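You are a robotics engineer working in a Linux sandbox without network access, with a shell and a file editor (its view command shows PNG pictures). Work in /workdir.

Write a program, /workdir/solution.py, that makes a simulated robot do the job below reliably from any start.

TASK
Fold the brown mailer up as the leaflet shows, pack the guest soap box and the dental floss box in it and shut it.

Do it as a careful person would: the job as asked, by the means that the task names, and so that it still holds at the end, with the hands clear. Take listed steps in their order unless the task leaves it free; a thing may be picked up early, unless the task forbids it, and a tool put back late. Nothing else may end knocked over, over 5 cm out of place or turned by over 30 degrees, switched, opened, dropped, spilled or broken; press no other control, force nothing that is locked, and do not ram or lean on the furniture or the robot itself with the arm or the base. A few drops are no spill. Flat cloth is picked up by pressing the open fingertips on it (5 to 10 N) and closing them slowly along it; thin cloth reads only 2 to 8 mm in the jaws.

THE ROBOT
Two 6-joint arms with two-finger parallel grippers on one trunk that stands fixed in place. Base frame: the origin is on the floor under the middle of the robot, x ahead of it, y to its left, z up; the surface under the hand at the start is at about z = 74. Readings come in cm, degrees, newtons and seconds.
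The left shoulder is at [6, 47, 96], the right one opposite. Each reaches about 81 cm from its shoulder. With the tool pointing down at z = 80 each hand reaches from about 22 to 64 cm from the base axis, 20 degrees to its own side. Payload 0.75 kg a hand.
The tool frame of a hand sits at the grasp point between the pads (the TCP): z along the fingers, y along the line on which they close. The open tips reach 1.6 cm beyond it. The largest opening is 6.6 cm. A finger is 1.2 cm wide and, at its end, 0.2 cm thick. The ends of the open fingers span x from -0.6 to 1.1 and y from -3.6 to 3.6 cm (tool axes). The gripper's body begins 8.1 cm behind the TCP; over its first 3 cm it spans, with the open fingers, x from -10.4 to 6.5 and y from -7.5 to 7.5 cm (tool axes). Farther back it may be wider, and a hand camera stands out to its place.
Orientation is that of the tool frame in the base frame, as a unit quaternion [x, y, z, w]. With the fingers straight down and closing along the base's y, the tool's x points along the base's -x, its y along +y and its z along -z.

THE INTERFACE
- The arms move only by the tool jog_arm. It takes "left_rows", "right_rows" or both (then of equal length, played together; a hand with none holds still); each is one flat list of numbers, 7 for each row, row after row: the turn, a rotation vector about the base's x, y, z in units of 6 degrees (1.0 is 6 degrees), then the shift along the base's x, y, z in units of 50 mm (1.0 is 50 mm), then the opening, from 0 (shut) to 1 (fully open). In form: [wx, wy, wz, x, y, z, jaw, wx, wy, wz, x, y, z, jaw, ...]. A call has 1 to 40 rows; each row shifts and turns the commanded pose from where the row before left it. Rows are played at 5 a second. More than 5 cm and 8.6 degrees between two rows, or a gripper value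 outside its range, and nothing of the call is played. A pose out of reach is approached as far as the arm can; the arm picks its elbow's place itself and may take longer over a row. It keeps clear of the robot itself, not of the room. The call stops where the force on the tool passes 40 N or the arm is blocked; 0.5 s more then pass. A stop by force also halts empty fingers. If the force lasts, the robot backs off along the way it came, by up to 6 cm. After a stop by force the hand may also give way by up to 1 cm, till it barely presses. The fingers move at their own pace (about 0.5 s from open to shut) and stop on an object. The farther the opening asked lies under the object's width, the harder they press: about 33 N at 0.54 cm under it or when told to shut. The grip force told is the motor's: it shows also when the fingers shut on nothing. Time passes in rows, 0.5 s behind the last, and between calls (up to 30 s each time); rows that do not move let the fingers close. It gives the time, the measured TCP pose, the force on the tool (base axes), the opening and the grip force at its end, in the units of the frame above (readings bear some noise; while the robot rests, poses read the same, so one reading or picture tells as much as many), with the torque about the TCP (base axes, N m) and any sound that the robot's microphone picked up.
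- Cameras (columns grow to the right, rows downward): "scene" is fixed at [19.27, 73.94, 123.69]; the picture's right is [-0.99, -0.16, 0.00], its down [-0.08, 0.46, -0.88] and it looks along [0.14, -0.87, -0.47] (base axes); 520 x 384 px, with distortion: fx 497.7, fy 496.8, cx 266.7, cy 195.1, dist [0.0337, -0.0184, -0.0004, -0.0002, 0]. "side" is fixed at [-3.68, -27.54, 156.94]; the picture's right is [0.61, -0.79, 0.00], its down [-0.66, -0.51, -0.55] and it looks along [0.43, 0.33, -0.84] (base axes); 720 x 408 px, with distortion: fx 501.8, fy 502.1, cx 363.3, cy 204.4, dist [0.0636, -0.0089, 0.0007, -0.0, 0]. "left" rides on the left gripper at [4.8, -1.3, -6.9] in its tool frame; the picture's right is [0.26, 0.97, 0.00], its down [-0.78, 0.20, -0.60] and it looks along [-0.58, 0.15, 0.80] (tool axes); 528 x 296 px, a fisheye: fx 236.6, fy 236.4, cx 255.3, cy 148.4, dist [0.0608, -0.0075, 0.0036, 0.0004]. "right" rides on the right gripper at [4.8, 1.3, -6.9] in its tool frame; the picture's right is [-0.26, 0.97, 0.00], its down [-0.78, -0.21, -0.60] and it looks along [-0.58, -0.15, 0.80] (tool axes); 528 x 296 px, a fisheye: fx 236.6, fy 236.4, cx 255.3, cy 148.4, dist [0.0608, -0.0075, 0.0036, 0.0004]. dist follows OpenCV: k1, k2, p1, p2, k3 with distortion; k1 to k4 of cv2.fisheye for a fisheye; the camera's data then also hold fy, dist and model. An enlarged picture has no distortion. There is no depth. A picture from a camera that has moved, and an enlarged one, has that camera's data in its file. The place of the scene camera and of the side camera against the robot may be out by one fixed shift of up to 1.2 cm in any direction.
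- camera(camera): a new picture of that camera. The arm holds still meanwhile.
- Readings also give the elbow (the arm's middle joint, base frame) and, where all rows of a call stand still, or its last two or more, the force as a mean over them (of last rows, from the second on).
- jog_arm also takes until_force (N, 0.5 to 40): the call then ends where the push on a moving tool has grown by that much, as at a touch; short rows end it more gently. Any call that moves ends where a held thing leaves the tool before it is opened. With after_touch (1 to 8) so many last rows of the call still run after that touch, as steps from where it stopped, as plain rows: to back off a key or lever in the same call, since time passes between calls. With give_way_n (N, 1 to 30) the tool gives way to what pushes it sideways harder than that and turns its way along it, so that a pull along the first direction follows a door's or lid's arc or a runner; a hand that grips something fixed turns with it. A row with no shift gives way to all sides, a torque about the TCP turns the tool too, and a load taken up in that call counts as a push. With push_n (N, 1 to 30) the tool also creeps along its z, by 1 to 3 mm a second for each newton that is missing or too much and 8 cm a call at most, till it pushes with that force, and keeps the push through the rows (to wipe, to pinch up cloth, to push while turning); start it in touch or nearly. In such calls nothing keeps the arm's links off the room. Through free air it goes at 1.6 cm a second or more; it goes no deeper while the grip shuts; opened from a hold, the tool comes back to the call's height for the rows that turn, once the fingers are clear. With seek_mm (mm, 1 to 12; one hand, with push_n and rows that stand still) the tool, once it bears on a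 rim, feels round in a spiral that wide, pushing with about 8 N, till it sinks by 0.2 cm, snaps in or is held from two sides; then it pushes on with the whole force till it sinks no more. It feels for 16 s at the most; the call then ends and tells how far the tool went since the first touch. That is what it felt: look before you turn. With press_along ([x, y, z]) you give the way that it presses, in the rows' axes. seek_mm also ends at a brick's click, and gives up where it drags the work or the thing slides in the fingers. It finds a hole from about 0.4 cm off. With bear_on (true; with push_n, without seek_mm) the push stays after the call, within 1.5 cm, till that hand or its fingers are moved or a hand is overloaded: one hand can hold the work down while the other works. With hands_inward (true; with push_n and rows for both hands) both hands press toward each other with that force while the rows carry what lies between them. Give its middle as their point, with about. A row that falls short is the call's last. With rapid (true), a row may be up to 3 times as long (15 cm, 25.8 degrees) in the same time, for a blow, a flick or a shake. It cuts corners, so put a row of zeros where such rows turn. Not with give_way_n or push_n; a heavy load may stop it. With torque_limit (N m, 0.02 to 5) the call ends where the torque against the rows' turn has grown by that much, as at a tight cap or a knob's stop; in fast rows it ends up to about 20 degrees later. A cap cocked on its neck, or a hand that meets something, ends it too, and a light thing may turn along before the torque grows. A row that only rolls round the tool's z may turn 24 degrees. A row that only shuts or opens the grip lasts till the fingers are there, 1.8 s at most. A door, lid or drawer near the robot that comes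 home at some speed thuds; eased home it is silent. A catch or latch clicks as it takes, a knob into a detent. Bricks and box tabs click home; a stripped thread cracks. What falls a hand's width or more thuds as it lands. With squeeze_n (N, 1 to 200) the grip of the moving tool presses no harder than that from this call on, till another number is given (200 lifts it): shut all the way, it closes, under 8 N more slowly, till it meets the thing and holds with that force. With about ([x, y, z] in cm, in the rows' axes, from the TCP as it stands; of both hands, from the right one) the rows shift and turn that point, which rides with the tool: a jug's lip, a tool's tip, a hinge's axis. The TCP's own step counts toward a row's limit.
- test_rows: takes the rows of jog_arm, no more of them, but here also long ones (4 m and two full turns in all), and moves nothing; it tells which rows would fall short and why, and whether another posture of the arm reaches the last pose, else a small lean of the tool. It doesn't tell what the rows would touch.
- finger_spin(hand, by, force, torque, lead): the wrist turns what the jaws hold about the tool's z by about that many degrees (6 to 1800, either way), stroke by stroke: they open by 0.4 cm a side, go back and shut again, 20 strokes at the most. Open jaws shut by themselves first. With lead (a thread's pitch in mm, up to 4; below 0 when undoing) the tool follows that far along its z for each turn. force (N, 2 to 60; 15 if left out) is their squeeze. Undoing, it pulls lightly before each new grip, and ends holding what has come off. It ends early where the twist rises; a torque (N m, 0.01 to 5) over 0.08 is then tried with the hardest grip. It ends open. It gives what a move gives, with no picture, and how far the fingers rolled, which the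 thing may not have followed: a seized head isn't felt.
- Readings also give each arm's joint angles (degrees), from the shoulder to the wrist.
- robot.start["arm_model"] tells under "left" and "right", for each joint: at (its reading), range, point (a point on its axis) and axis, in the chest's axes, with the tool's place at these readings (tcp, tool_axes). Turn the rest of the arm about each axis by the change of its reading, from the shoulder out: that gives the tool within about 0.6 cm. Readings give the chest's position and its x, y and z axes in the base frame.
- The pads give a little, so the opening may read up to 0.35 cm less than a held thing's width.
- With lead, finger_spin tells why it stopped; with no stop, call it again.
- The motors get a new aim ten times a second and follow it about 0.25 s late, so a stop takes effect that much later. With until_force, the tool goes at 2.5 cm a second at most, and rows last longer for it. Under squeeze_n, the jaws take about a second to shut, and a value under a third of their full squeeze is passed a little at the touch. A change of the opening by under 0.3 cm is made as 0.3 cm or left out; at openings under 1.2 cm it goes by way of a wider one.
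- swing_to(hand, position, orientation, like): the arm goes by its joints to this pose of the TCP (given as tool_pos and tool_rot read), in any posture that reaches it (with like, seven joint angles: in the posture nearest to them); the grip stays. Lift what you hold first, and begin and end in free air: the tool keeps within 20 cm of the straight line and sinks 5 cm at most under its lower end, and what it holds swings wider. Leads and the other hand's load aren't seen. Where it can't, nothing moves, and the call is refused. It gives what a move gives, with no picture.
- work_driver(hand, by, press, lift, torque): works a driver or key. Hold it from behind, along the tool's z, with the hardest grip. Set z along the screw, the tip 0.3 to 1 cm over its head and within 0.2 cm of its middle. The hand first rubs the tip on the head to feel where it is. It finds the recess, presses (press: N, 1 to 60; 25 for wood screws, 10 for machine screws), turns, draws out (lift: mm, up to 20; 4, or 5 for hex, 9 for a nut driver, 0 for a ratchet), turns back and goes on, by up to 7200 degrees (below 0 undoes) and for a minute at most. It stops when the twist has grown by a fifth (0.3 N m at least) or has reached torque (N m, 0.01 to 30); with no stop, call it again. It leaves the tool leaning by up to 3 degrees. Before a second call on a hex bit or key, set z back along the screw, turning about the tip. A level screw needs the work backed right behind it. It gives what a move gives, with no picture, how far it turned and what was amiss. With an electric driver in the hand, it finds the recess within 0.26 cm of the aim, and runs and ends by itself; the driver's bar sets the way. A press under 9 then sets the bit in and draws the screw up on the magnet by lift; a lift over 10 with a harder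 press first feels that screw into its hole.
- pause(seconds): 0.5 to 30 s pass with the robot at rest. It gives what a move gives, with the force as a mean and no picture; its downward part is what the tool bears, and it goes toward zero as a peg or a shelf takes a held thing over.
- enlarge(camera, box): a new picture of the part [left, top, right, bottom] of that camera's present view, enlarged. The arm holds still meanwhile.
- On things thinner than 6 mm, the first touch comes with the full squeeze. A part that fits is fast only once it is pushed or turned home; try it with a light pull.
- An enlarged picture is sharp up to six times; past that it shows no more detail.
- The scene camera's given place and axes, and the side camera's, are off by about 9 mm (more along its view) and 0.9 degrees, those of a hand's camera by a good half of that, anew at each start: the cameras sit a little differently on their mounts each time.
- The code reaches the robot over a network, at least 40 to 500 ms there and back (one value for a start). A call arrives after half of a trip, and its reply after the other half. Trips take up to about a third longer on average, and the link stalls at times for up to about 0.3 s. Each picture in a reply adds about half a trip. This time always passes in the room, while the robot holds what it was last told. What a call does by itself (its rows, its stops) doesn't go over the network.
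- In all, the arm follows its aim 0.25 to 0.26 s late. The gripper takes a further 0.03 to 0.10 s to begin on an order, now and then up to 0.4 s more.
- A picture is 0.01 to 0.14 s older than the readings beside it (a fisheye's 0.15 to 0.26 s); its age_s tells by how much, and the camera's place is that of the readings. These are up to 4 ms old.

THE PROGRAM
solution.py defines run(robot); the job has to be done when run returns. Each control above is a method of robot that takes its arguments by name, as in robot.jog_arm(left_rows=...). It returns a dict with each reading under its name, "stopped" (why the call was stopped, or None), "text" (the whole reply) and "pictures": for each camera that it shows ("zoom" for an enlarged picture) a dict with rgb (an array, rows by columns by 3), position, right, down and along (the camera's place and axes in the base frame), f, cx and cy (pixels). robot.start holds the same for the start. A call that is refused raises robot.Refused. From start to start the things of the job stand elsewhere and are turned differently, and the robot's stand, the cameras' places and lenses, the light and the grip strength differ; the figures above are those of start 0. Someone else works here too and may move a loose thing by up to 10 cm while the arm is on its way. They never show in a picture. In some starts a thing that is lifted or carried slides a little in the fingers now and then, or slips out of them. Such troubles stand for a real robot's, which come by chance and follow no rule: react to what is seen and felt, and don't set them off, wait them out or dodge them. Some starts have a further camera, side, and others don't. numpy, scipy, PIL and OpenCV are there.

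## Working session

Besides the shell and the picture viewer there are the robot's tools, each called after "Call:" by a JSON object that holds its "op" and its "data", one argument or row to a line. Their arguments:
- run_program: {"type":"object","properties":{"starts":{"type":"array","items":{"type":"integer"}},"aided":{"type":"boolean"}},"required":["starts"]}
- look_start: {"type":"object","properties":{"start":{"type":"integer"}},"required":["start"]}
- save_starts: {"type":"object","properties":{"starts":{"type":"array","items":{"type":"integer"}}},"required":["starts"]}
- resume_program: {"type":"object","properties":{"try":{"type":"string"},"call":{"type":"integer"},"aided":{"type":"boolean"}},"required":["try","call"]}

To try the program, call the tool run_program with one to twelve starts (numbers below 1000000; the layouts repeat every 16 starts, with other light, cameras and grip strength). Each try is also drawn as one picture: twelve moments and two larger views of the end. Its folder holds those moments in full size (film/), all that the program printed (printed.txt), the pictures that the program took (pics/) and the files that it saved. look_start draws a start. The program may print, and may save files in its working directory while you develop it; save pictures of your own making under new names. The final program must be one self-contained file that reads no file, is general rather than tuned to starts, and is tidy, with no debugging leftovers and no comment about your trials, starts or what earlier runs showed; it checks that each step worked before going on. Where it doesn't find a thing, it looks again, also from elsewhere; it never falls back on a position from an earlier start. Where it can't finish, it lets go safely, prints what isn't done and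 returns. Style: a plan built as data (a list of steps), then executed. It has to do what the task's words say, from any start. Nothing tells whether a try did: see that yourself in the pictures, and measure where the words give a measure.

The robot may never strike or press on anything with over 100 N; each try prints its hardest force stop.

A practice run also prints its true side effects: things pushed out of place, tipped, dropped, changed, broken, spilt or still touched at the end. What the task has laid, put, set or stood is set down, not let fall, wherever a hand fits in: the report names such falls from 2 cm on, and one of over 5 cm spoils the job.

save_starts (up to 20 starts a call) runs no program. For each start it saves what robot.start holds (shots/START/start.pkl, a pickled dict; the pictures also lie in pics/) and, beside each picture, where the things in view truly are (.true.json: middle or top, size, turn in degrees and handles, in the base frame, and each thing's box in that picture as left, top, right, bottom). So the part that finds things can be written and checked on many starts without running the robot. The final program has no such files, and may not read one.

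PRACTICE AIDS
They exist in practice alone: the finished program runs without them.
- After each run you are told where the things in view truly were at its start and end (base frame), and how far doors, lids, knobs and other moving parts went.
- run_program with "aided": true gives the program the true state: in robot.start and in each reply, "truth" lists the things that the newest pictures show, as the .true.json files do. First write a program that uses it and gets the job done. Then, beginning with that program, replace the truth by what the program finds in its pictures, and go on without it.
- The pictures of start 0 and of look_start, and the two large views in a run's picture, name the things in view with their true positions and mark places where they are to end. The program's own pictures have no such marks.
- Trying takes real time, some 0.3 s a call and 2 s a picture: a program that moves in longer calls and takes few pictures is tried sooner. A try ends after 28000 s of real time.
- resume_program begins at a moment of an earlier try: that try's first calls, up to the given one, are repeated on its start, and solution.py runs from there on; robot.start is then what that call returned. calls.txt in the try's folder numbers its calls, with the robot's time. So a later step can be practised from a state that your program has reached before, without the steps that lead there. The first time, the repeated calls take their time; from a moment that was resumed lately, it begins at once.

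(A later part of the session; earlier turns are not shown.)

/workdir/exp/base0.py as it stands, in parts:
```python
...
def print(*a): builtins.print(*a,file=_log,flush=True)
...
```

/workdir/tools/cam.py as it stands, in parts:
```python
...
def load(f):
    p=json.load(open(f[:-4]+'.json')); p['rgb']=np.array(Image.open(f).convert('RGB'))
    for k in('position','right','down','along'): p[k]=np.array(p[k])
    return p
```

```bash
cd /workdir && ls -la . exp tools runs
```

```text
.:
total 52
drwxr-xr-x  9 agent agent 4096 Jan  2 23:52 .
drwxr-xr-x 22 root  root  4096 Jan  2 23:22 ..
drwxr-xr-x  2 agent agent 4096 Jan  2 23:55 exp
drwxr-xr-x  2 agent agent 4096 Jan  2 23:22 pics
drwxr-xr-x 15 agent agent 4096 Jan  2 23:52 runs
drwxr-xr-x 18 agent agent 4096 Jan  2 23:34 shots
-rw-r--r--  1 agent agent 8285 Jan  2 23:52 solution.py
drwxr-xr-x  3 agent agent 4096 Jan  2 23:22 start0
drwxr-xr-x  2 agent agent 4096 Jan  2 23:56 tools
drwxr-xr-x  2 agent agent 4096 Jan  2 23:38 view

exp:
total 300
drwxr-xr-x 2 agent agent   4096 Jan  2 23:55 .
drwxr-xr-x 9 agent agent   4096 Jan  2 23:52 ..
-rw-r--r-- 1 agent agent   5589 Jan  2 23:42 base0.py
-rw-r--r-- 1 agent agent    972 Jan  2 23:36 e1.py
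-rw-r--r-- 1 agent agent   1209 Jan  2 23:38 e2.py
-rw-r--r-- 1 agent agent    760 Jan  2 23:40 e3.py
-rw-r--r-- 1 agent agent    481 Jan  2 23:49 e4.py
-rw-r--r-- 1 agent agent   1421 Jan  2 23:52 e5.py
-rw-r--r-- 1 agent agent 258511 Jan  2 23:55 fits.pkl
-rw-r--r-- 1 agent agent   2560 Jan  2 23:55 geo.py
-rw-r--r-- 1 agent agent   1275 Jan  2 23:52 kin.py

runs:
total 60
drwxr-xr-x 15 agent agent 4096 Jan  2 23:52 .
drwxr-xr-x  9 agent agent 4096 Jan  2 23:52 ..
drwxr-xr-x  4 agent agent 4096 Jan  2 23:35 002_start12
drwxr-xr-x  4 agent agent 4096 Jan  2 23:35 003_start12
drwxr-xr-x  4 agent agent 4096 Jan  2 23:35 004_start12
drwxr-xr-x  4 agent agent 4096 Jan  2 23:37 005_start12
drwxr-xr-x  4 agent agent 4096 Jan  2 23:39 006_start7
drwxr-xr-x  4 agent agent 4096 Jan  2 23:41 007_start1
drwxr-xr-x  4 agent agent 4096 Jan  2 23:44 008_start1
drwxr-xr-x  4 agent agent 4096 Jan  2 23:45 009_start1
drwxr-xr-x  4 agent agent 4096 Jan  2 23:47 010_start1
drwxr-xr-x  4 agent agent 4096 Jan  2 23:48 011_start1
drwxr-xr-x  4 agent agent 4096 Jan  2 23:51 012_start1
drwxr-xr-x  4 agent agent 4096 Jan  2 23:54 013_start12
drwxr-xr-x  4 agent agent 4096 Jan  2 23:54 013_start23

tools:
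total 40
drwxr-xr-x 2 agent agent 4096 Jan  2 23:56 .
drwxr-xr-x 9 agent agent 4096 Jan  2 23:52 ..
-rw-r--r-- 1 agent agent 2071 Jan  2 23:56 calfit.py
-rw-r--r-- 1 agent agent 1177 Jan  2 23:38 cam.py
-rw-r--r-- 1 agent agent 3741 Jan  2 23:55 flatfit.py
-rwxr-xr-x 1 agent agent  128 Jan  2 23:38 log.sh
-rw-r--r-- 1 agent agent 2194 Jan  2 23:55 servo.py
-rw-r--r-- 1 agent agent  676 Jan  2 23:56 servo2.py
-rw-r--r-- 1 agent agent 1086 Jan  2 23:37 sheet.py
-rw-r--r-- 1 agent agent  619 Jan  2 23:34 summ.py
```

```bash
cd /workdir && cat exp/base0.py exp/kin.py exp/geo.py
```

```text
import numpy as np, cv2, json, pickle
from scipy.spatial.transform import Rotation as Rot
np.set_printoptions(precision=2,suppress=True,linewidth=200)
def unit(v):
    v=np.asarray(v,float); return v/np.linalg.norm(v)
def project(p,P):
    P=np.asarray(P,float); d=P-np.asarray(p['position'])
    x=d@np.asarray(p['right']); y=d@np.asarray(p['down']); z=d@np.asarray(p['along'])
    m=p.get('model')
    if m=='fisheye':
        r=np.hypot(x,y)+1e-12; th=np.arctan2(r,z); k=p['dist']; t2=th*th
        td=th*(1+t2*(k[0]+t2*(k[1]+t2*(k[2]+t2*k[3])))); a=x/r*td; b=y/r*td
    else:
        z=np.maximum(z,1e-3); a=x/z; b=y/z
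        if m=='radial':
            k1,k2,p1,p2,k3=p['dist']; r2=np.minimum(a*a+b*b,1.5); g=1+r2*(k1+r2*(k2+r2*k3))
            a,b=a*g+2*p1*a*b+p2*(r2+2*a*a), b*g+p1*(r2+2*b*b)+2*p2*a*b
    return np.stack([p['f']*a+p['cx'],p.get('fy',p['f'])*b+p['cy']],-1)
def frame(z,y):
    z=unit(z); y=np.asarray(y,float); y=unit(y-z*(y@z)); return np.stack([np.cross(y,z),y,z],1)
class Bot:
    def __init__(s,robot):
        s.robot=robot; s.r=dict(robot.start); s.log=[]
        if 'left_tool_pos' not in s.r: s.r=robot.pause(seconds=0.5)
        s.cmd={}; s.jaw={}
        for h in('left','right'):
            s.sync(h); s.jaw[h]=min(1,max(0,s.r[h+'_grip_width']/6.6))
            if s.jaw[h]<0.06: s.jaw[h]=0
        s.cams={k:{a:b for a,b in v.items()} for k,v in robot.start.get('pictures',{}).items() if k in('scene','side')}
        s.th={}; s.note(robot.start)
    def note(s,r):
        t=r.get('truth') or []
        if isinstance(t,dict): t=t['things']
        for x in t: s.th[x['name'].replace('brown mailer ','')]=x
        return t
    def pose(s,h): return np.array(s.r[h+'_tool_pos']),Rot.from_quat(s.r[h+'_tool_rot']).as_matrix()
    def sync(s,h): s.cmd[h]=s.pose(h)
    def rows(s,h,way,step,turn):
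        p,R=s.cmd[h]; out=[]; j=s.jaw[h]
        for w in way:
            q=p if w[0] is None else np.asarray(w[0],float); Q=R if len(w)<2 or w[1] is None else w[1]
            j1=j if len(w)<3 or w[2] is None else w[2]
            rv=np.degrees(Rot.from_matrix(Q@R.T).as_rotvec())
            n=max(1,int(np.ceil(max(np.linalg.norm(q-p)/step,np.linalg.norm(rv)/turn)-1e-6)))
            if len(w)>3: n=max(n,w[3])
            for i in range(n): out.append([*(rv/n/6),*((q-p)/n/5),j+(j1-j)*(i+1)/n])
            p,R,j=q,Q,j1
        s.cmd[h]=(p,R); s.jaw[h]=j
        return out
    def go(s,left=None,right=None,step=3,turn=8,**kw):
        rows={h:s.rows(h,w,step,turn) for h,w in(('left',left),('right',right)) if w}
        n=max(map(len,rows.values()))
        for h in rows: rows[h]+=[[0]*6+[s.jaw[h]]]*(n-len(rows[h]))
        for i in range(0,n,40):
            s.r=s.robot.jog_arm(**{h+'_rows':[float(min(1,max(0,x)) if k==6 else x) for r in v[i:i+40] for k,x in enumerate(r)] for h,v in rows.items()},**kw)
            if s.r['stopped']:
                print('  STOP',s.r['stopped'])
                for h in rows: s.sync(h)
                break
        for l in s.r['text'].split('\n'):
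            if not l.startswith(('left_','right_','left j','right j','chest','clock','stop')): print('  TXT',l)
        return s.r
    def show(s,h,tag=''):
        p,R=s.pose(h); c,C=s.cmd[h]
        print(tag,h[0],'t=%.1f'%s.r['clock'],'p',p,'e',p-c,'r',np.degrees(Rot.from_matrix(R@C.T).as_rotvec()).round(1),'F',s.r[h+'_wrist_force'],'w',s.r[h+'_grip_width'],'q',s.r[h+'_joint angles'])
    def cam(s,c):
        r=s.robot.camera(camera=c); s.note(r); p=r['pictures'][c]
        if c in('scene','side'): s.cams[c]=p
        return p
    def zoom(s,c,P,half):
        if c not in s.cams: s.cam(c)
        p=s.cams[c]; H,W=p['rgb'].shape[:2]; u,v=project(p,P); k=half*p['f']/np.linalg.norm(np.asarray(P)-p['position'])
        a=min(k*W/H,W/2); k=a*H/W; u=np.clip(u,a,W-a); v=np.clip(v,k,H-k)
        r=s.robot.enlarge(camera=c,box=[int(u-a),int(v-k),int(u+a),int(v+k)]); s.last=s.note(r)
        return r['pictures']['zoom']
    def angles(s,tag=''):
        m=s.th.get('brown mailer',{})
        print(tag,'M',m.get('centre'),m.get('yaw'),m.get('tilt'),{''.join(w[0] for w in k.split()):v['now'] for k,v in s.th.items() if 'now' in v and abs(v['now'])>0.5})
import builtins
_log=open('log.txt','w')
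def print(*a): builtins.print(*a,file=_log,flush=True)
def mframe(b):
    m=b.th['brown mailer']; a=np.radians(m['yaw']+90)
    R=Rot.from_rotvec([0,0,a]).as_matrix(); o=np.array([*m['centre'][:2],74.0])
    return o,R
TIP=np.array([0,0,1.6])
class X:
    def __init__(s,robot):
        s.b=Bot(robot); s.o,s.M=mframe(s.b); s.t={'left':TIP,'right':TIP}
    def W(s,h,p,R,j=None,n=1): return (s.o+s.M@np.array(p,float)-s.M@R@s.t[h],s.M@R,j,n)
    def go(s,left=None,right=None,**kw):
        return s.b.go(**{h:[s.W(h,*w) for w in v] for h,v in(('left',left),('right',right)) if v},**kw)
    def tip(s,h): p,R=s.b.pose(h); return s.M.T@(p+R@s.t[h]-s.o)
    def sh(s,h,t):
        b=s.b; print(t,h[0],'tip',s.tip(h),'cmd',s.M.T@(b.cmd[h][0]+b.cmd[h][1]@s.t[h]-s.o),'F',b.r[h+'_wrist_force'],'w',b.r[h+'_grip_width'])
    def look(s,t,P=(0,0,3),half=14,c='scene'):
        s.b.zoom(c,s.o+s.M@np.array(P,float),half); s.b.angles(t)
    def hand(s,h,t,half=None):
        if half:
            p0=s.b.robot.start['pictures'][h]; R0=Rot.from_quat(s.b.robot.start[h+'_tool_rot']).as_matrix()
            s.b.cams[h]=p0; s.b.zoom(h,np.array(s.b.robot.start[h+'_tool_pos'])+R0@s.t[h],half)
        else: s.b.cam(h)
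        s.b.angles(t)
def dirv(az,el):
    az,el=np.radians([az,el]); return np.array([np.cos(az)*np.cos(el),np.sin(az)*np.cos(el),-np.sin(el)])
SIDE={'left':1,'right':-1}
def rz(a): c,s=np.cos(a),np.sin(a); return np.array([[c,-s,0],[s,c,0],[0,0,1]])
def ry(a): c,s=np.cos(a),np.sin(a); return np.array([[c,0,s],[0,1,0],[-s,0,c]])
UP,BEND,FORE,HAND=30.585,np.radians(11.23),30.0,19.97
def fk(h,q):
    s=-SIDE[h]; o=np.array([6,47.*SIDE[h],96]); R1=rz(s*q[0])
    e=o+R1@ry(q[1]+BEND)[:,2]*UP; R3=R1@ry(q[1]+q[2]); w=e+R3[:,2]*FORE
    R4=R3@rz(s*q[3]); R=R4@ry(q[4])@rz(s*q[5]); p=w+R[:,2]*HAND
    ax=np.array([[0,0,s],R1[:,1],R1[:,1],s*R3[:,2],R4[:,1],s*R[:,2]]); pt=np.array([o,o,e,w,w,w])
    return p,R,ax,pt
def ik(h,p,R,like):
    s=-SIDE[h]; d=p-R[:,2]*HAND-np.array([6,47.*SIDE[h],96]); az=np.arctan2(d[1],d[0]); L=np.linalg.norm(d)
    if L>60: return None
    a=np.arctan2(np.hypot(d[0],d[1]),d[2]); up=a-np.arccos((UP**2+L*L-FORE**2)/(2*UP*L)); fo=a+np.arccos((FORE**2+L*L-UP**2)/(2*FORE*L))
    W=(rz(az)@ry(fo)).T@R; best=None
    for g in(1,-1):
        q=np.array([s*az,up-BEND,fo-up+BEND,s*np.arctan2(g*W[1,2],g*W[0,2]),g*np.arccos(np.clip(W[2,2],-1,1)),s*np.arctan2(g*W[2,1],-g*W[2,0])])
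        q=like+(q-like+np.pi)%(2*np.pi)-np.pi
        if best is None or np.abs(q-like).sum()<np.abs(best-like).sum(): best=q
    return best
def joints(r,h): return np.radians(np.delete(r[h+'_joint angles'],2))
CARD=0.3
def _sym(half): return half+[(u,-v) for u,v in half[::-1]]
def _panels():
    P={'base':(None,(0,0),(1,0),_sym([(-5.15,8.82),(5.15,8.82)])),
       'front':('base',(-5.15,0),(-1,0),_sym([(-10.9,8.49),(-5.15,8.49)])),
       'back':('base',(5.15,0),(1,0),_sym([(5.15,8.49),(10.95,8.49)])),
       'lid':('back',(10.95,0),(1,0),_sym([(10.95,7.68),(20.88,7.68)])),
       'tuck':('lid',(20.88,0),(1,0),_sym([(20.88,7.24),(23.8,7.24),(24.93,6.94),(25.75,6.1),(26.04,5.0)]))}
    for h,s in SIDE.items():
        ear=[(5.47,8.49),(5.47,12.8),(5.88,13.2),(9.17,13.2),(10.62,10.8),(10.78,8.49)]
        for n,par,piv,poly in[('back ear','back',8.49,ear),('front ear','front',8.49,[(-u,v) for u,v in ear]),
            ('wing','lid',7.68,[(11.28,7.68),(11.38,8.55),(11.72,9.35),(12.3,10.18),(13.15,11.0),(14.2,11.8),(15.45,12.58),(18.55,12.58),(20.27,7.68)]),
            ('outer','base',8.82,[(-5.15,8.82),(-5.29,9.4),(-5.29,14.63),(5.29,14.63),(5.29,9.4),(5.15,8.82)]),
            ('top',h+' outer',14.63,[(-4.9,14.63),(-4.9,15.31),(4.9,15.31),(4.9,14.63)]),
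            ('inner',h+' top',15.31,[(-4.9,15.31),(-4.57,20.85),(4.57,20.85),(4.9,15.31)])]:
            P[h+' '+n]=(par,(0,s*piv),(0,s),[(u,s*v) for u,v in poly])
    out={}
    for n,(par,piv,d,poly) in P.items():
        poly=np.array(poly,float); e=np.roll(poly,-1,0)
        if (poly[:,0]*e[:,1]-poly[:,1]*e[:,0]).sum()<0: poly=poly[::-1]
        out[n]=dict(parent=par,pivot=np.array([*piv,CARD/2]),axis=np.array([d[1],-d[0],0.]),poly=poly)
    return out
PANELS=_panels()
def inside(poly,q):
    e=np.roll(poly,-1,0)-poly; n=np.stack([e[:,1],-e[:,0]],1); n/=np.linalg.norm(n,axis=1)[:,None]
    return -(q[...,:2]@n.T-(poly*n).sum(1)).max(-1)
def rim(step=0.4):
    pts=[];nrm=[];own=[]
    for i,(n,p) in enumerate(PANELS.items()):
        for a,b in zip(p['poly'],np.roll(p['poly'],-1,0)):
            L=np.linalg.norm(b-a); k=max(1,int((L-0.2)/step)); t=(b-a)/L; o=np.array([t[1],-t[0]])
            for s in (np.arange(k)-(k-1)/2)*step+L/2:
                q=a+t*s
                if all(inside(w['poly'],q+o*0.05)<0 for w in PANELS.values()) and not(abs(q[0])<1.2 and abs(q[1])>20) and not(q[0]<-10 and abs(q[1])<1.4):
                    pts.append(q);nrm.append(o);own.append(i)
    for s in(1,-1):
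        for u in np.arange(-0.8,0.81,0.4):
            for v,o in((8.0,1),(8.44,-1)): pts.append((u,s*v));nrm.append((0,s*o));own.append(0)
        for o in(1,-1): pts.append((o*1.07,s*8.22));nrm.append((-o,0));own.append(0)
    return np.array(pts),np.array(nrm,float),np.array(own)
```

View /workdir/start0/pics/000_side.png

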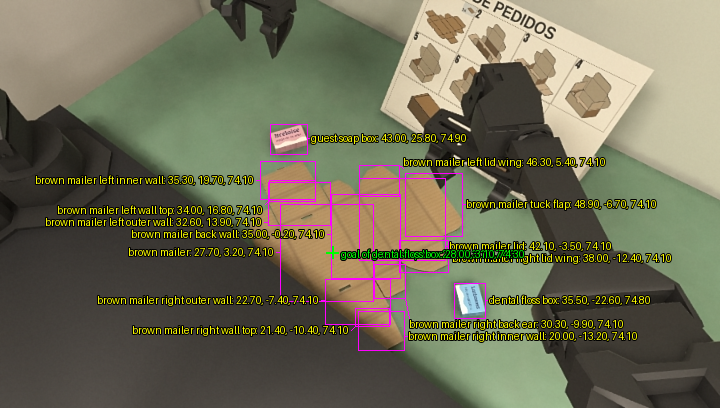

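```bash
cd /workdir && cat tools/cam.py tools/flatfit.py tools/calfit.py tools/sheet.py tools/log.sh; cat exp/e5.py; cat exp/e2.py exp/e3.py exp/e4.py
```

```text
import numpy as np, cv2
def project(p,P):
    P=np.asarray(P,float); d=P-np.asarray(p['position'])
    x=d@np.asarray(p['right']); y=d@np.asarray(p['down']); z=d@np.asarray(p['along'])
    m=p.get('model')
    if m=='fisheye':
        r=np.hypot(x,y)+1e-12; th=np.arctan2(r,z); k=p['dist']; t2=th*th
        td=th*(1+t2*(k[0]+t2*(k[1]+t2*(k[2]+t2*k[3])))); a=x/r*td; b=y/r*td
    else:
        z=np.maximum(z,1e-3); a=x/z; b=y/z
        if m=='radial':
            k1,k2,p1,p2,k3=p['dist']; r2=np.minimum(a*a+b*b,1.5); g=1+r2*(k1+r2*(k2+r2*k3))
            a,b=a*g+2*p1*a*b+p2*(r2+2*a*a), b*g+p1*(r2+2*b*b)+2*p2*a*b
    return np.stack([p['f']*a+p['cx'],p.get('fy',p['f'])*b+p['cy']],-1)
def ortho(p,x0,x1,y0,y1,s,z=74.2):
    xs=np.arange(x1,x0,-1/s); ys=np.arange(y1,y0,-1/s)
    X,Y=np.meshgrid(xs,ys,indexing='ij')
    uv=project(p,np.stack([X,Y,np.full_like(X,z)],-1)).astype(np.float32)
    return cv2.remap(p['rgb'],uv[...,0],uv[...,1],cv2.INTER_LINEAR)
import json
from PIL import Image
def load(f):
    p=json.load(open(f[:-4]+'.json')); p['rgb']=np.array(Image.open(f).convert('RGB'))
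    for k in('position','right','down','along'): p[k]=np.array(p[k])
    return p
import sys; sys.path.insert(0,'/workdir/tools')
from cam import *
import pickle
from scipy.spatial.transform import Rotation as Rot
np.set_printoptions(precision=2,suppress=True,linewidth=200)
exec(open('/workdir/exp/kin.py').read()); exec(open('/workdir/exp/geo.py').read())
RP,RN,RO=rim()
def fit(p,M,init=None,draw=False):
    a=np.radians(M['yaw']+90); Rm=rz(a); o=np.array([*M['centre'][:2],74.3])
    P=np.c_[RP,0*RO]@Rm.T+o; N=np.c_[RN,0*RO]@Rm.T; T=np.cross(N,[0,0,1])
    img=p['rgb'].astype(np.float32); H,W=img.shape[:2]; bl=cv2.GaussianBlur(img,(0,0),1)
    dark=cv2.dilate(cv2.morphologyEx(((bl.max(2)<75)&(np.abs(bl[...,0]-bl[...,1])<8)).astype(np.uint8),cv2.MORPH_OPEN,np.ones((7,7))),np.ones((9,9)))
    lr=np.log((bl[...,0]+5)/(bl[...,1]+5)); lb=np.log((bl[...,1]+5)/(bl[...,2]+5)); card=((lr>0.08)&(lb>0.2)).astype(np.float32)
    feat=img[...,0]*1.0+1.0*(img[...,0]-img[...,1])
    C=np.stack([p['right'],p['down'],p['along']],1); u,_,vt=np.linalg.svd(C); C=u@vt; c=p['position'].copy()
    if init is not None: c=c+init[:3]; C=Rot.from_rotvec(init[3:]).as_matrix()@C
    for rng in[24,24,16,12,8,5,3,3,3]:
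        q=dict(p,position=c,right=C[:,0],down=C[:,1],along=C[:,2])
        uv=project(q,P); G=np.stack([(project(q,P+e*0.01)-uv)/0.01 for e in np.eye(3)],-1)
        t=np.einsum('nij,nj->ni',G,T); t/=np.linalg.norm(t,axis=1)[:,None]; n=np.stack([t[:,1],-t[:,0]],1); n*=np.sign(np.einsum('ni,nij,nj->n',n,G,N))[:,None]
        s=np.arange(-rng-3,rng+3.01,0.5); g=(uv[:,None]+n[:,None]*s[None,:,None]).astype(np.float32)
        S=lambda im,g=g:cv2.remap(im,g[...,0],g[...,1],cv2.INTER_LINEAR,borderMode=cv2.BORDER_REPLICATE)
        f=sum(S(feat,g+(t[:,None]*k).astype(np.float32)) for k in(-1,0,1))/3
        d=(f[:,4:-8]-f[:,8:-4])*(S(card)[:,:-12]>0.5)*(S(dark)[:,6:-6]==0); s=s[6:-6]
        k=np.argmax(np.minimum(d,60)*np.exp(-0.5*(s/rng/0.8)**2)+d*0.05,1); i=np.arange(len(k))
        for _ in range(3): k=np.clip(k,1,len(s)-2); k=k+np.argmax(np.stack([d[i,k-1],d[i,k]+1e-3,d[i,k+1]]),0)-1
        ok=(k>0)&(k<len(s)-1)&(d[i,k]>15)&(uv[:,0]>5)&(uv[:,1]>5)&(uv[:,0]<W-5)&(uv[:,1]<H-5)&(S(dark)[:,len(s)//2+6]==0); k=np.clip(k,1,len(s)-2)
        r=s[k]+0.25*(d[i,k-1]-d[i,k+1])/np.minimum(d[i,k-1]-2*d[i,k]+d[i,k+1],-1e-6)
        gn=np.einsum('ni,nij->nj',n,G); J=-np.c_[gn,np.cross(P-c,gn)][ok]; r=r[ok]; x=np.zeros(6)
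        for _ in range(5):
            w=1/(1+((r-J@x)/(rng/5))**2)**2; A=J.T@(J*w[:,None])+np.diag([1]*3+[300]*3)*rng**2/9; x=np.linalg.solve(A,J.T@(w*r))
        c=c+x[:3]; C=Rot.from_rotvec(x[3:]).as_matrix()@C
    out=dict(c=c,C=C,n=(np.abs(r)<1).sum(),rms=np.median(np.abs(r)),info=A)
    if draw:
        im=cv2.resize(p['rgb'],None,fx=2,fy=2,interpolation=cv2.INTER_CUBIC)
        for (a,b),o in zip(uv*2+0.5,ok): cv2.circle(im,(int(round(a)),int(round(b))),1,(0,255,255) if o else (255,0,0),-1)
        out['im']=im
    return out
if __name__=='__main__':
  res={}
  for run in('013_start12','013_start23'):
    D=pickle.load(open(f'/workdir/runs/{run}/data.pkl','rb'))
    for h in SIDE:
        L=[]
        for d in D[1:]:
            p=dict(d['pics'][h]); p['rgb']=cv2.imdecode(p['rgb'],1); r=d['r']
            f=fit(p,d['M']); C0=np.stack([p['right'],p['down'],p['along']],1); dR=f['C']@C0.T
            tip=np.array(r[h+'_tool_pos'])+Rot.from_quat(r[h+'_tool_rot']).apply([0,0,1.6]); t2=f['c']+dR@(tip-p['position'])
            L.append(dict(f,C0=C0,c0=p['position'],r=r,cmd=d['cmd'][h],tag=d['tag']))
            if run.endswith('12'): print(h[0],d['tag'],f['n'],'%.2f'%f['rms'],'dtip',t2-tip,'drot',np.degrees(Rot.from_matrix(dR).as_rotvec()).round(1),'z %.2f'%(t2[2]-74),r[h+'_wrist_force'][2])
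        res[run,h]=L
  pickle.dump(res,open('/workdir/exp/fits.pkl','wb'))
import numpy as np,pickle
from scipy.spatial.transform import Rotation as Rot
from scipy.optimize import least_squares
np.set_printoptions(precision=2,suppress=True,linewidth=200)
exec(open('exp/kin.py').read())
src=open('tools/servo.py').read(); exec(src[src.index('def grav'):src.index('for run')])
res=pickle.load(open('exp/fits.pkl','rb'))
for (run,h),L in res.items():
    L=[l for l in L[:19] if l['rms']<0.3 and l['n']>50]
    for l in L:
        r=l['r']; l['p']=np.array(r[h+'_tool_pos']); l['R']=Rot.from_quat(r[h+'_tool_rot']).as_matrix(); q=ik(h,l['p'],l['R'],joints(r,h)); l['q']=joints(r,h) if q is None else q; l['g']=grav(h,l['q'])
    def model(x,l):
        p0,R0,_,_=fk(h,l['q']); p,R,_,_=fk(h,l['q']+np.radians(x[:6]+np.r_[0,x[15:19],0]*(l['g']-[0,6.5,3,0,0,0])))
        c=p+R@(R0.T@(l['c0']-p0)+x[6:9]); C=R@Rot.from_rotvec(np.radians(x[9:12])).as_matrix()@R0.T@l['C0']
        B=rz(np.radians(x[14])); o=np.array([33,-4,74]); return B@(c-o)+o+[x[12],x[13],0],B@C
    def f(x,sig):
        o=[]
        for l in L:
            c,C=model(x,l); w=Rot.from_matrix(l['C']@C.T).as_rotvec(); o.append(np.r_[l['c']-c+np.cross(w,l['p']-l['c0']),np.degrees(w)*0.3])
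        return np.r_[np.ravel(o),x/sig*0.05]
    for name,g in(('offs',1e-4),('grav',1)):
        sig=np.r_[[2]*6,[0.4]*3,[0.5]*3,0.04,0.04,0.3,[g]*4]
        s=least_squares(f,np.zeros(19),args=(sig,),loss='soft_l1',f_scale=0.1)
        e=s.fun[:-19].reshape(-1,6)/[1,1,1,.3,.3,.3]
        print(run,h[0],name,len(L),'dq',s.x[:6],'cam',s.x[6:12],'M',s.x[14].round(2),'g',s.x[15:],'rms',e.std(0))
    print('   cam in tool',np.mean([l['R'].T@(l['c0']-l['p']) for l in L],0),np.mean([l['R'].T@l['C0'] for l in L],0).T.round(4).tolist())
    x=s.x
    for l in res[run,h][19:]:
        r=l['r']
        if r[h+'_wrist_force'][2]>8:
            p=np.array(r[h+'_tool_pos']); R=Rot.from_quat(r[h+'_tool_rot']).as_matrix(); q=ik(h,p,R,joints(r,h)); p,R,_,_=fk(h,q+np.radians(x[:6]))
            print('      contact',(p+R@[0.33,0,1.6])[2].round(2),R[2],r[h+'_wrist_force'][2],end=';')
    print()
import sys,glob,os
from PIL import Image,ImageDraw
# sheet.py run pattern cols width [from to step]
run=sys.argv[1]
runs=sorted(glob.glob('/workdir/runs/*'),key=lambda p:int(os.path.basename(p).split('_')[0]))
run=runs[int(run)] if run.startswith('-') else [r for r in runs if int(os.path.basename(r).split('_')[0])==int(run)][0]
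fs=sorted(glob.glob(run+'/'+(sys.argv[2] if '/' in sys.argv[2] else 'pics/*'+sys.argv[2]+'*.png')))
c=int(sys.argv[3]); w=int(sys.argv[4])
if len(sys.argv)>5:
    a=sys.argv[5]
    fs=[fs[int(i)] for i in a.split(',')] if ':' not in a else eval('fs['+a+']')
ims=[Image.open(f).convert('RGB') for f in fs]
ims=[i.resize((w,round(i.height*w/i.width)),Image.LANCZOS) for i in ims]
rows=[ims[i:i+c] for i in range(0,len(ims),c)]
W=Image.new('RGB',(w*c,sum(max(i.height for i in r) for r in rows))); y=0;k=0
d=ImageDraw.Draw(W)
for r in rows:
    for j,i in enumerate(r):
        W.paste(i,(j*w,y)); d.text((j*w+3,y+2),os.path.basename(fs[k])[:-4],fill=(255,255,0)); k+=1
    y+=max(i.height for i in r)
W.save('/workdir/view/a.png'); print(run,len(fs),W.size)
#!/bin/bash
d=$(ls -d /workdir/runs/* | sort -t/ -k4 -n | tail -${1:-1} | head -1); echo $d; cat $d/log.txt | cut -c1-${2:-200}
def run(robot):
    x=X(robot); b=x.b; rng=np.random.default_rng(1); data=[]
    def rec(tag,pic=True):
        d=dict(tag=tag,r={k:v for k,v in b.r.items() if k not in('pictures','truth')},cmd=dict(b.cmd),pics={})
        if pic:
            for h in SIDE:
                p=dict(b.cam(h)); p['rgb']=cv2.imencode('.png',p['rgb'])[1]; d['pics'][h]=p
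        d['M']=b.th['brown mailer']; data.append(d)
    rec('start',False)
    def both(p,az,el,roll,j=1,**kw):
        w={}
        for h,s in SIDE.items():
            z=dirv(-s*az,el); R=Rot.align_vectors([z],[[0,0,-1]])[0].as_matrix()@frame([0,0,-1],[0,1,0])@rz(np.radians(s*roll))
            P=np.array([x.o[0]+p[0],x.o[1]*0.5+s*p[1],74+p[2]]); w[h]=[(P-R@TIP,R,j),(None,None,j,1)]
        b.go(**w,**kw)
    L=[((3,14,16),90,90,0),((3,14,10),90,75,0),((3,14,6),90,60,0),((3,16,6),110,50,0),((3,16,12),110,50,40),((3,16,12),110,50,80),((6,14,8),110,70,80),
       ((6,16,8),90,90,80),((0,18,14),90,90,40),((0,18,6),90,90,-40),((4,18,12),90,90,-90),((4,15,8),90,75,-90),((8,15,14),150,70,-130),((8,15,9),170,60,-60),((8,15,14),170,60,0),((6,14,14),0,70,0),((6,14,8),0,70,-45),((3,14,10),90,75,0)]
    for a in L: both(*a,step=3,turn=8.5); rec('free')
    for el in(80,60):
        both((0,13,3),90,el,0,0); rec('free')
        for z in(0.7,-0.3,-1,-1.7,-1,0.7,3):
            both((0,13,z),90,el,0,0,step=1); rec('press')
    pickle.dump(data,open('data.pkl','wb'))
def run(robot):
    b=Bot(robot); o,M=mframe(b)
    def W(p,R,j=None,n=1): return (o+M@np.array(p,float)-M@R@TIP,M@R,j,n)
    def tip(h): p,R=b.pose(h); return M.T@(p+R@TIP-o)
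    def sh(h,t): print(t,h[0],'tip',tip(h),'cmd',M.T@(b.cmd[h][0]+b.cmd[h][1]@TIP-o),'F',b.r[h+'_wrist_force'],'w',b.r[h+'_grip_width'])
    def look(t,P=(0,-15,3),half=9):
        b.zoom('scene',o+M@np.array(P,float),half); b.angles(t)
    RL=frame([0,-0.6,-1],[0,1,0]); RR=frame([0,1,-1],[0,1,0])
    # left works, right holds
    RL=frame([0,-1,-1],[0,1,0]); RR=frame([0,0.6,-1],[0,1,0])
    b.go(left=[W([2.5,23.5,4],RL,0)],right=[W([0,-4,4],RR,0)])
    for z in[1,0.5,0,-0.5,-1.0]:
        b.go(left=[W([2.5,23.5,z],RL)],right=[W([0,-4,z],RR)],step=1); sh('left','dn'); sh('right','dn')
        if z in(1,0,-1): look('dn',(2.5,22,1),3.5)
    b.go(left=[W([2.5,23.5,-0.4],RL),W([2.5,19.5,-0.4],RL)],step=0.7); sh('left','in'); look('in',(2.5,22,1),3.5)
    for v,z in[(19.5,0.7),(19.3,2),(18.5,4),(16,6.5),(12,8),(8.8,9)]:
        b.go(left=[W([2.5,v,z],RL)],step=0.7); sh('left','up'); look('up',(0,v,z),7)
    b.go(left=[W([2.5,24,9],RL)],step=2); look('rel',(0,14,3),10)
    robot.pause(seconds=10); look('rel10',(0,14,3),10)
def run(robot):
    x=X(robot); RR=frame([0,0.6,-1],[0,1,0])
    x.t['left']=np.array([0.25,-3.3,1.6])
    x.go(right=[([0,-4,4],RR,0)]); x.go(right=[([0,-4,-0.9],RR,0)],step=1)
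    for el in(70,55,40):
        R=frame(dirv(-90,el),[0,1,0]); x.t['left']=np.array([0.25,3.3,1.6])
        x.go(left=[([-2.5,23,4],R,1)])
        x.go(left=[([-2.5,23,-0.6],R)],step=1); x.sh('left','dn'); x.hand('left','dn',2.5)
        x.go(left=[([-2.5,19.3,-0.5],R)],step=0.6); x.sh('left','in'); x.hand('left','in',2.5)
        x.go(left=[([-2.5,19.3,1.0],R)],step=0.3); x.sh('left','up'); x.hand('left','up',2.5)
        x.go(left=[([-2.5,19.3,2.0],R)],step=0.3); x.sh('left','up'); x.hand('left','up')
        x.go(left=[([-2.5,24,2.0],R)],step=1); x.look('rel',(0,16,1),8)
def run(robot):
    x=X(robot)
    R=frame(dirv(-90,35),[0,1,0])
    def push(a):
        t=np.radians(a)
        x.go(left=[([0,8.8,4.5],R),([0,8.8+4.5*np.cos(t),4.5*np.sin(t)+0.3],R)],step=2); x.sh('left','push'); x.look('push',(0,8,4),10,'side')
    def rel():
        x.go(left=[([0,8.8,4.5],R),([0,14,4],R)],step=2); x.look('rel',(0,8,4),10,'side')
    push(150); rel(); push(150); rel()
    push(150); robot.pause(seconds=20); rel()
    push(170); rel()
    push(100); rel()
```

```bash
cd /workdir && cat tools/servo.py tools/servo2.py; ls runs/012_start1 runs/012_start1/* view pics; python3 -c "
import json
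d=json.load(open('shots/0/pics/000_side.true.json')) if True else 0
print(json.dumps(d)[:5000])
"
```

```text
import numpy as np,pickle
from scipy.spatial.transform import Rotation as Rot
from scipy.optimize import least_squares
np.set_printoptions(precision=2,suppress=True,linewidth=200)
exec(open('exp/kin.py').read())
def grav(h,q):
    p,R,ax,pt=fk(h,q); t=np.zeros(6)
    for m,c,n in[(0.8,0.35*pt[1]+0.65*pt[2],2),(0.75,0.4*pt[2]+0.6*pt[3],3),(0.8,pt[3]+R[:,2]*9,5)]:
        t[:n]+=np.cross(ax[:n],(c-pt[:n])/100)[:,2]*-9.81*m
    return t
for run in('013_start12','013_start23'):
    D=pickle.load(open(f'runs/{run}/data.pkl','rb'))
    for h in SIDE:
        O=(Rot.from_quat(D[0]['r'][h+'_tool_rot']).inv()*Rot.from_quat([0,1,0,0])).as_matrix()
        def build(off):
            S=[];E=[];G=[];T=[]
            for d0,d in zip(D[:20],D[1:21]):
                r=d['r']; p=np.array(r[h+'_tool_pos']); R=Rot.from_quat(r[h+'_tool_rot']).as_matrix()
                q=ik(h,p,R,joints(r,h))
                if q is None: continue
                c,C=d['cmd'][h]; c0,C0=d0['cmd'][h]
                qc=ik(h,c+off,C@O,q)
                qb=ik(h,c+off+(c0-c)*0.15,Rot.from_rotvec(Rot.from_matrix(C0@C.T).as_rotvec()*0.15).as_matrix()@C@O,q)
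                if qc is None or qb is None or np.linalg.norm(c-p)>1.5: continue
                _,_,ax,pt=fk(h,q); F=np.array(r[h+'_wrist_force']); M=np.array(r[h+'_wrist_torque'])
                T.append(np.r_[np.cross(ax,(p-pt)/100)[:3]@F,(ax@M)[3:]])
                S.append(np.degrees(qc-qb)/0.15); E.append(np.degrees(q-qc)); G.append(grav(h,q))
            return np.array(S),np.array(E),np.array(G),np.array(T)
        def res(x):
            S,E,G,T=build(x[:3]); return ((E+np.sign(S)*x[3:9]-G*np.r_[0,x[9:13],0])*(np.abs(S)>2.5)).ravel()
        s=least_squares(res,[0]*13,loss='soft_l1',f_scale=0.05)
        print(run,h,'off',s.x[:3],'dead',s.x[3:9],'g',s.x[9:],'rms',s.fun.reshape(-1,6).std(0))
        r=D[0]['r']; q=ik(h,np.array(r[h+'_tool_pos']),Rot.from_quat(r[h+'_tool_rot']).as_matrix(),joints(r,h)); print('  start dq',np.degrees(q-ik(h,r[h+'_tool_pos']+s.x[:3],ry(np.pi),q)),grav(h,q))
        if run.endswith('23') and h=='left':
            for S,E,G,T in zip(*build(s.x[:3])): print('   ',S.round(0),E,G[1:5].round(1),T.round(1))
import numpy as np,pickle
from scipy.spatial.transform import Rotation as Rot
np.set_printoptions(precision=2,suppress=True,linewidth=200)
exec(open('exp/kin.py').read())
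for run in('013_start12',):
    D=pickle.load(open(f'runs/{run}/data.pkl','rb'))
    for h in SIDE:
        for d in D[19:]:
            r=d['r']; p=np.array(r[h+'_tool_pos']); R=Rot.from_quat(r[h+'_tool_rot']).as_matrix()
            q=ik(h,p,R,joints(r,h)); qc=ik(h,*d['cmd'][h],q)
            _,_,ax,pt=fk(h,q); F=np.array(r[h+'_wrist_force']); M=np.array(r[h+'_wrist_torque'])
            print(h[0],np.degrees(q-qc),np.cross(ax,(p-pt)/100)@F+ax@M,F,M,bool(r['stopped']))
        print(np.degrees(q))
runs/012_start1/calls.txt
runs/012_start1/film.png
runs/012_start1/log.txt
runs/012_start1/printed.txt
runs/012_start1/solution.py

pics:

runs/012_start1:
calls.txt
film
film.png
log.txt
pics
printed.txt
solution.py

runs/012_start1/film:
00_29s.png
01_35s.png
02_35s.png
03_41s.png
04_48s.png
05_53s.png
06_53s.png
07_59s.png
08_83s.png
09_89s.png
10_89s.png
11_92s.png

runs/012_start1/pics:
064_side.json
064_side.png
065_zoom.json
065_zoom.png
067_zoom.json
067_zoom.png
070_zoom.json
070_zoom.png
072_zoom.json
072_zoom.png
074_zoom.json
074_zoom.png
078_zoom.json
078_zoom.png
080_zoom.json
080_zoom.png
083_zoom.json
083_zoom.png
085_zoom.json
085_zoom.png
087_zoom.json
087_zoom.png

view:
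a.png
mosaic.npy
scenes0.png
scenes1.png
{"time_s": 0.0, "things": [{"name": "brown mailer", "centre": [27.7, 3.2, 74.1], "size": [17.6, 10.3, 0.3], "yaw": -115.0, "tilt": 0, "foot_top_z": [74.0, 74.3], "box": [280, 204, 373, 301]}, {"name": "guest soap box", "centre": [43.0, 25.8, 74.9], "size": [6.8, 4.4, 1.8], "yaw": -31.0, "tilt": 0, "foot_top_z": [74.0, 75.8], "box": [270, 124, 307, 154]}, {"name": "brown mailer inside", "top": [28.0, 3.1, 74.3], "size": [13.2, 7.6], "yaw": -115.0}, {"name": "dental floss box", "centre": [35.5, -22.6, 74.8], "size": [5.2, 4.0, 1.7], "yaw": -135.0, "tilt": 0, "foot_top_z": [74.0, 75.7], "box": [454, 283, 485, 318]}, {"name": "brown mailer right lid wing", "centre": [38.0, -12.4, 74.1], "handles": [[38.1, -14.7, 74.1]], "moves": "turns", "axis": [-0.91, 0.42, 0.0], "pivot": [38.7, -10.4, 74.1], "now": 0.0, "shut_open": [90.0, 0.0], "box": [399, 240, 448, 272]}, {"name": "brown mailer right back ear", "centre": [30.3, -9.9, 74.1], "handles": [[29.2, -11.2, 74.1]], "moves": "turns", "axis": [-0.91, 0.42, 0.0], "pivot": [31.5, -7.9, 74.1], "now": 0.0, "shut_open": [90.0, 0.0], "box": [374, 264, 405, 298]}, {"name": "brown mailer lid", "centre": [42.1, -3.5, 74.1], "moves": "turns", "axis": [-0.42, -0.91, 0.0], "pivot": [37.6, -1.4, 74.1], "now": -0.0, "shut_open": [90.0, 0.0], "box": [359, 178, 445, 260]}, {"name": "brown mailer tuck flap", "centre": [48.9, -6.7, 74.1], "handles": [[50.5, -7.4, 74.1]], "moves": "turns", "axis": [-0.42, -0.91, 0.0], "pivot": [46.6, -5.6, 74.1], "now": -0.0, "shut_open": [90.0, 0.0], "box": [405, 173, 462, 236]}, {"name": "brown mailer back wall", "centre": [35.0, -0.2, 74.1], "moves": "turns", "axis": [-0.42, -0.91, 0.0], "pivot": [32.3, 1.0, 74.1], "now": -0.0, "shut_open": [90.0, 0.0], "box": [331, 194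, 400, 278]}, {"name": "brown mailer right outer wall", "centre": [22.7, -7.4, 74.1], "moves": "turns", "axis": [-0.91, 0.42, 0.0], "pivot": [23.9, -4.8, 74.1], "now": -0.0, "shut_open": [90.0, 0.0], "box": [325, 279, 390, 324]}, {"name": "brown mailer right wall top", "centre": [21.4, -10.4, 74.1], "moves": "turns", "axis": [-0.91, 0.42, 0.0], "pivot": [21.5, -10.0, 74.1], "now": -0.0, "shut_open": [90.0, 0.0], "box": [355, 308, 389, 326]}, {"name": "brown mailer right inner wall", "centre": [20.0, -13.2, 74.1], "handles": [[19.1, -15.1, 74.1]], "moves": "turns", "axis": [-0.91, 0.42, 0.0], "pivot": [21.2, -10.7, 74.1], "now": -0.0, "shut_open": [90.0, 0.0], "box": [358, 311, 404, 350]}, {"name": "brown mailer left inner wall", "centre": [35.3, 19.7, 74.1], "handles": [[36.2, 21.6, 74.1]], "moves": "turns", "axis": [0.91, -0.42, 0.0], "pivot": [34.1, 17.1, 74.1], "now": -0.0, "shut_open": [90.0, 0.0], "box": [260, 161, 315, 199]}, {"name": "brown mailer left wall top", "centre": [34.0, 16.8, 74.1], "moves": "turns", "axis": [0.91, -0.42, 0.0], "pivot": [33.9, 16.5, 74.1], "now": -0.0, "shut_open": [90.0, 0.0], "box": [269, 180, 315, 201]}, {"name": "brown mailer left lid wing", "centre": [46.3, 5.4, 74.1], "handles": [[48.1, 6.7, 74.1]], "moves": "turns", "axis": [0.91, -0.42, 0.0], "pivot": [45.2, 3.5, 74.1], "now": 0.0, "shut_open": [90.0, 0.0], "box": [359, 165, 399, 196]}, {"name": "brown mailer left outer wall", "centre": [32.6, 13.9, 74.1], "moves": "turns", "axis": [0.91, -0.42, 0.0], "pivot": [31.4, 11.2, 74.1], "now": -0.0, "shut_open": [90.0, 0.0], "box": [268, 182, 330, 225]}]}
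```

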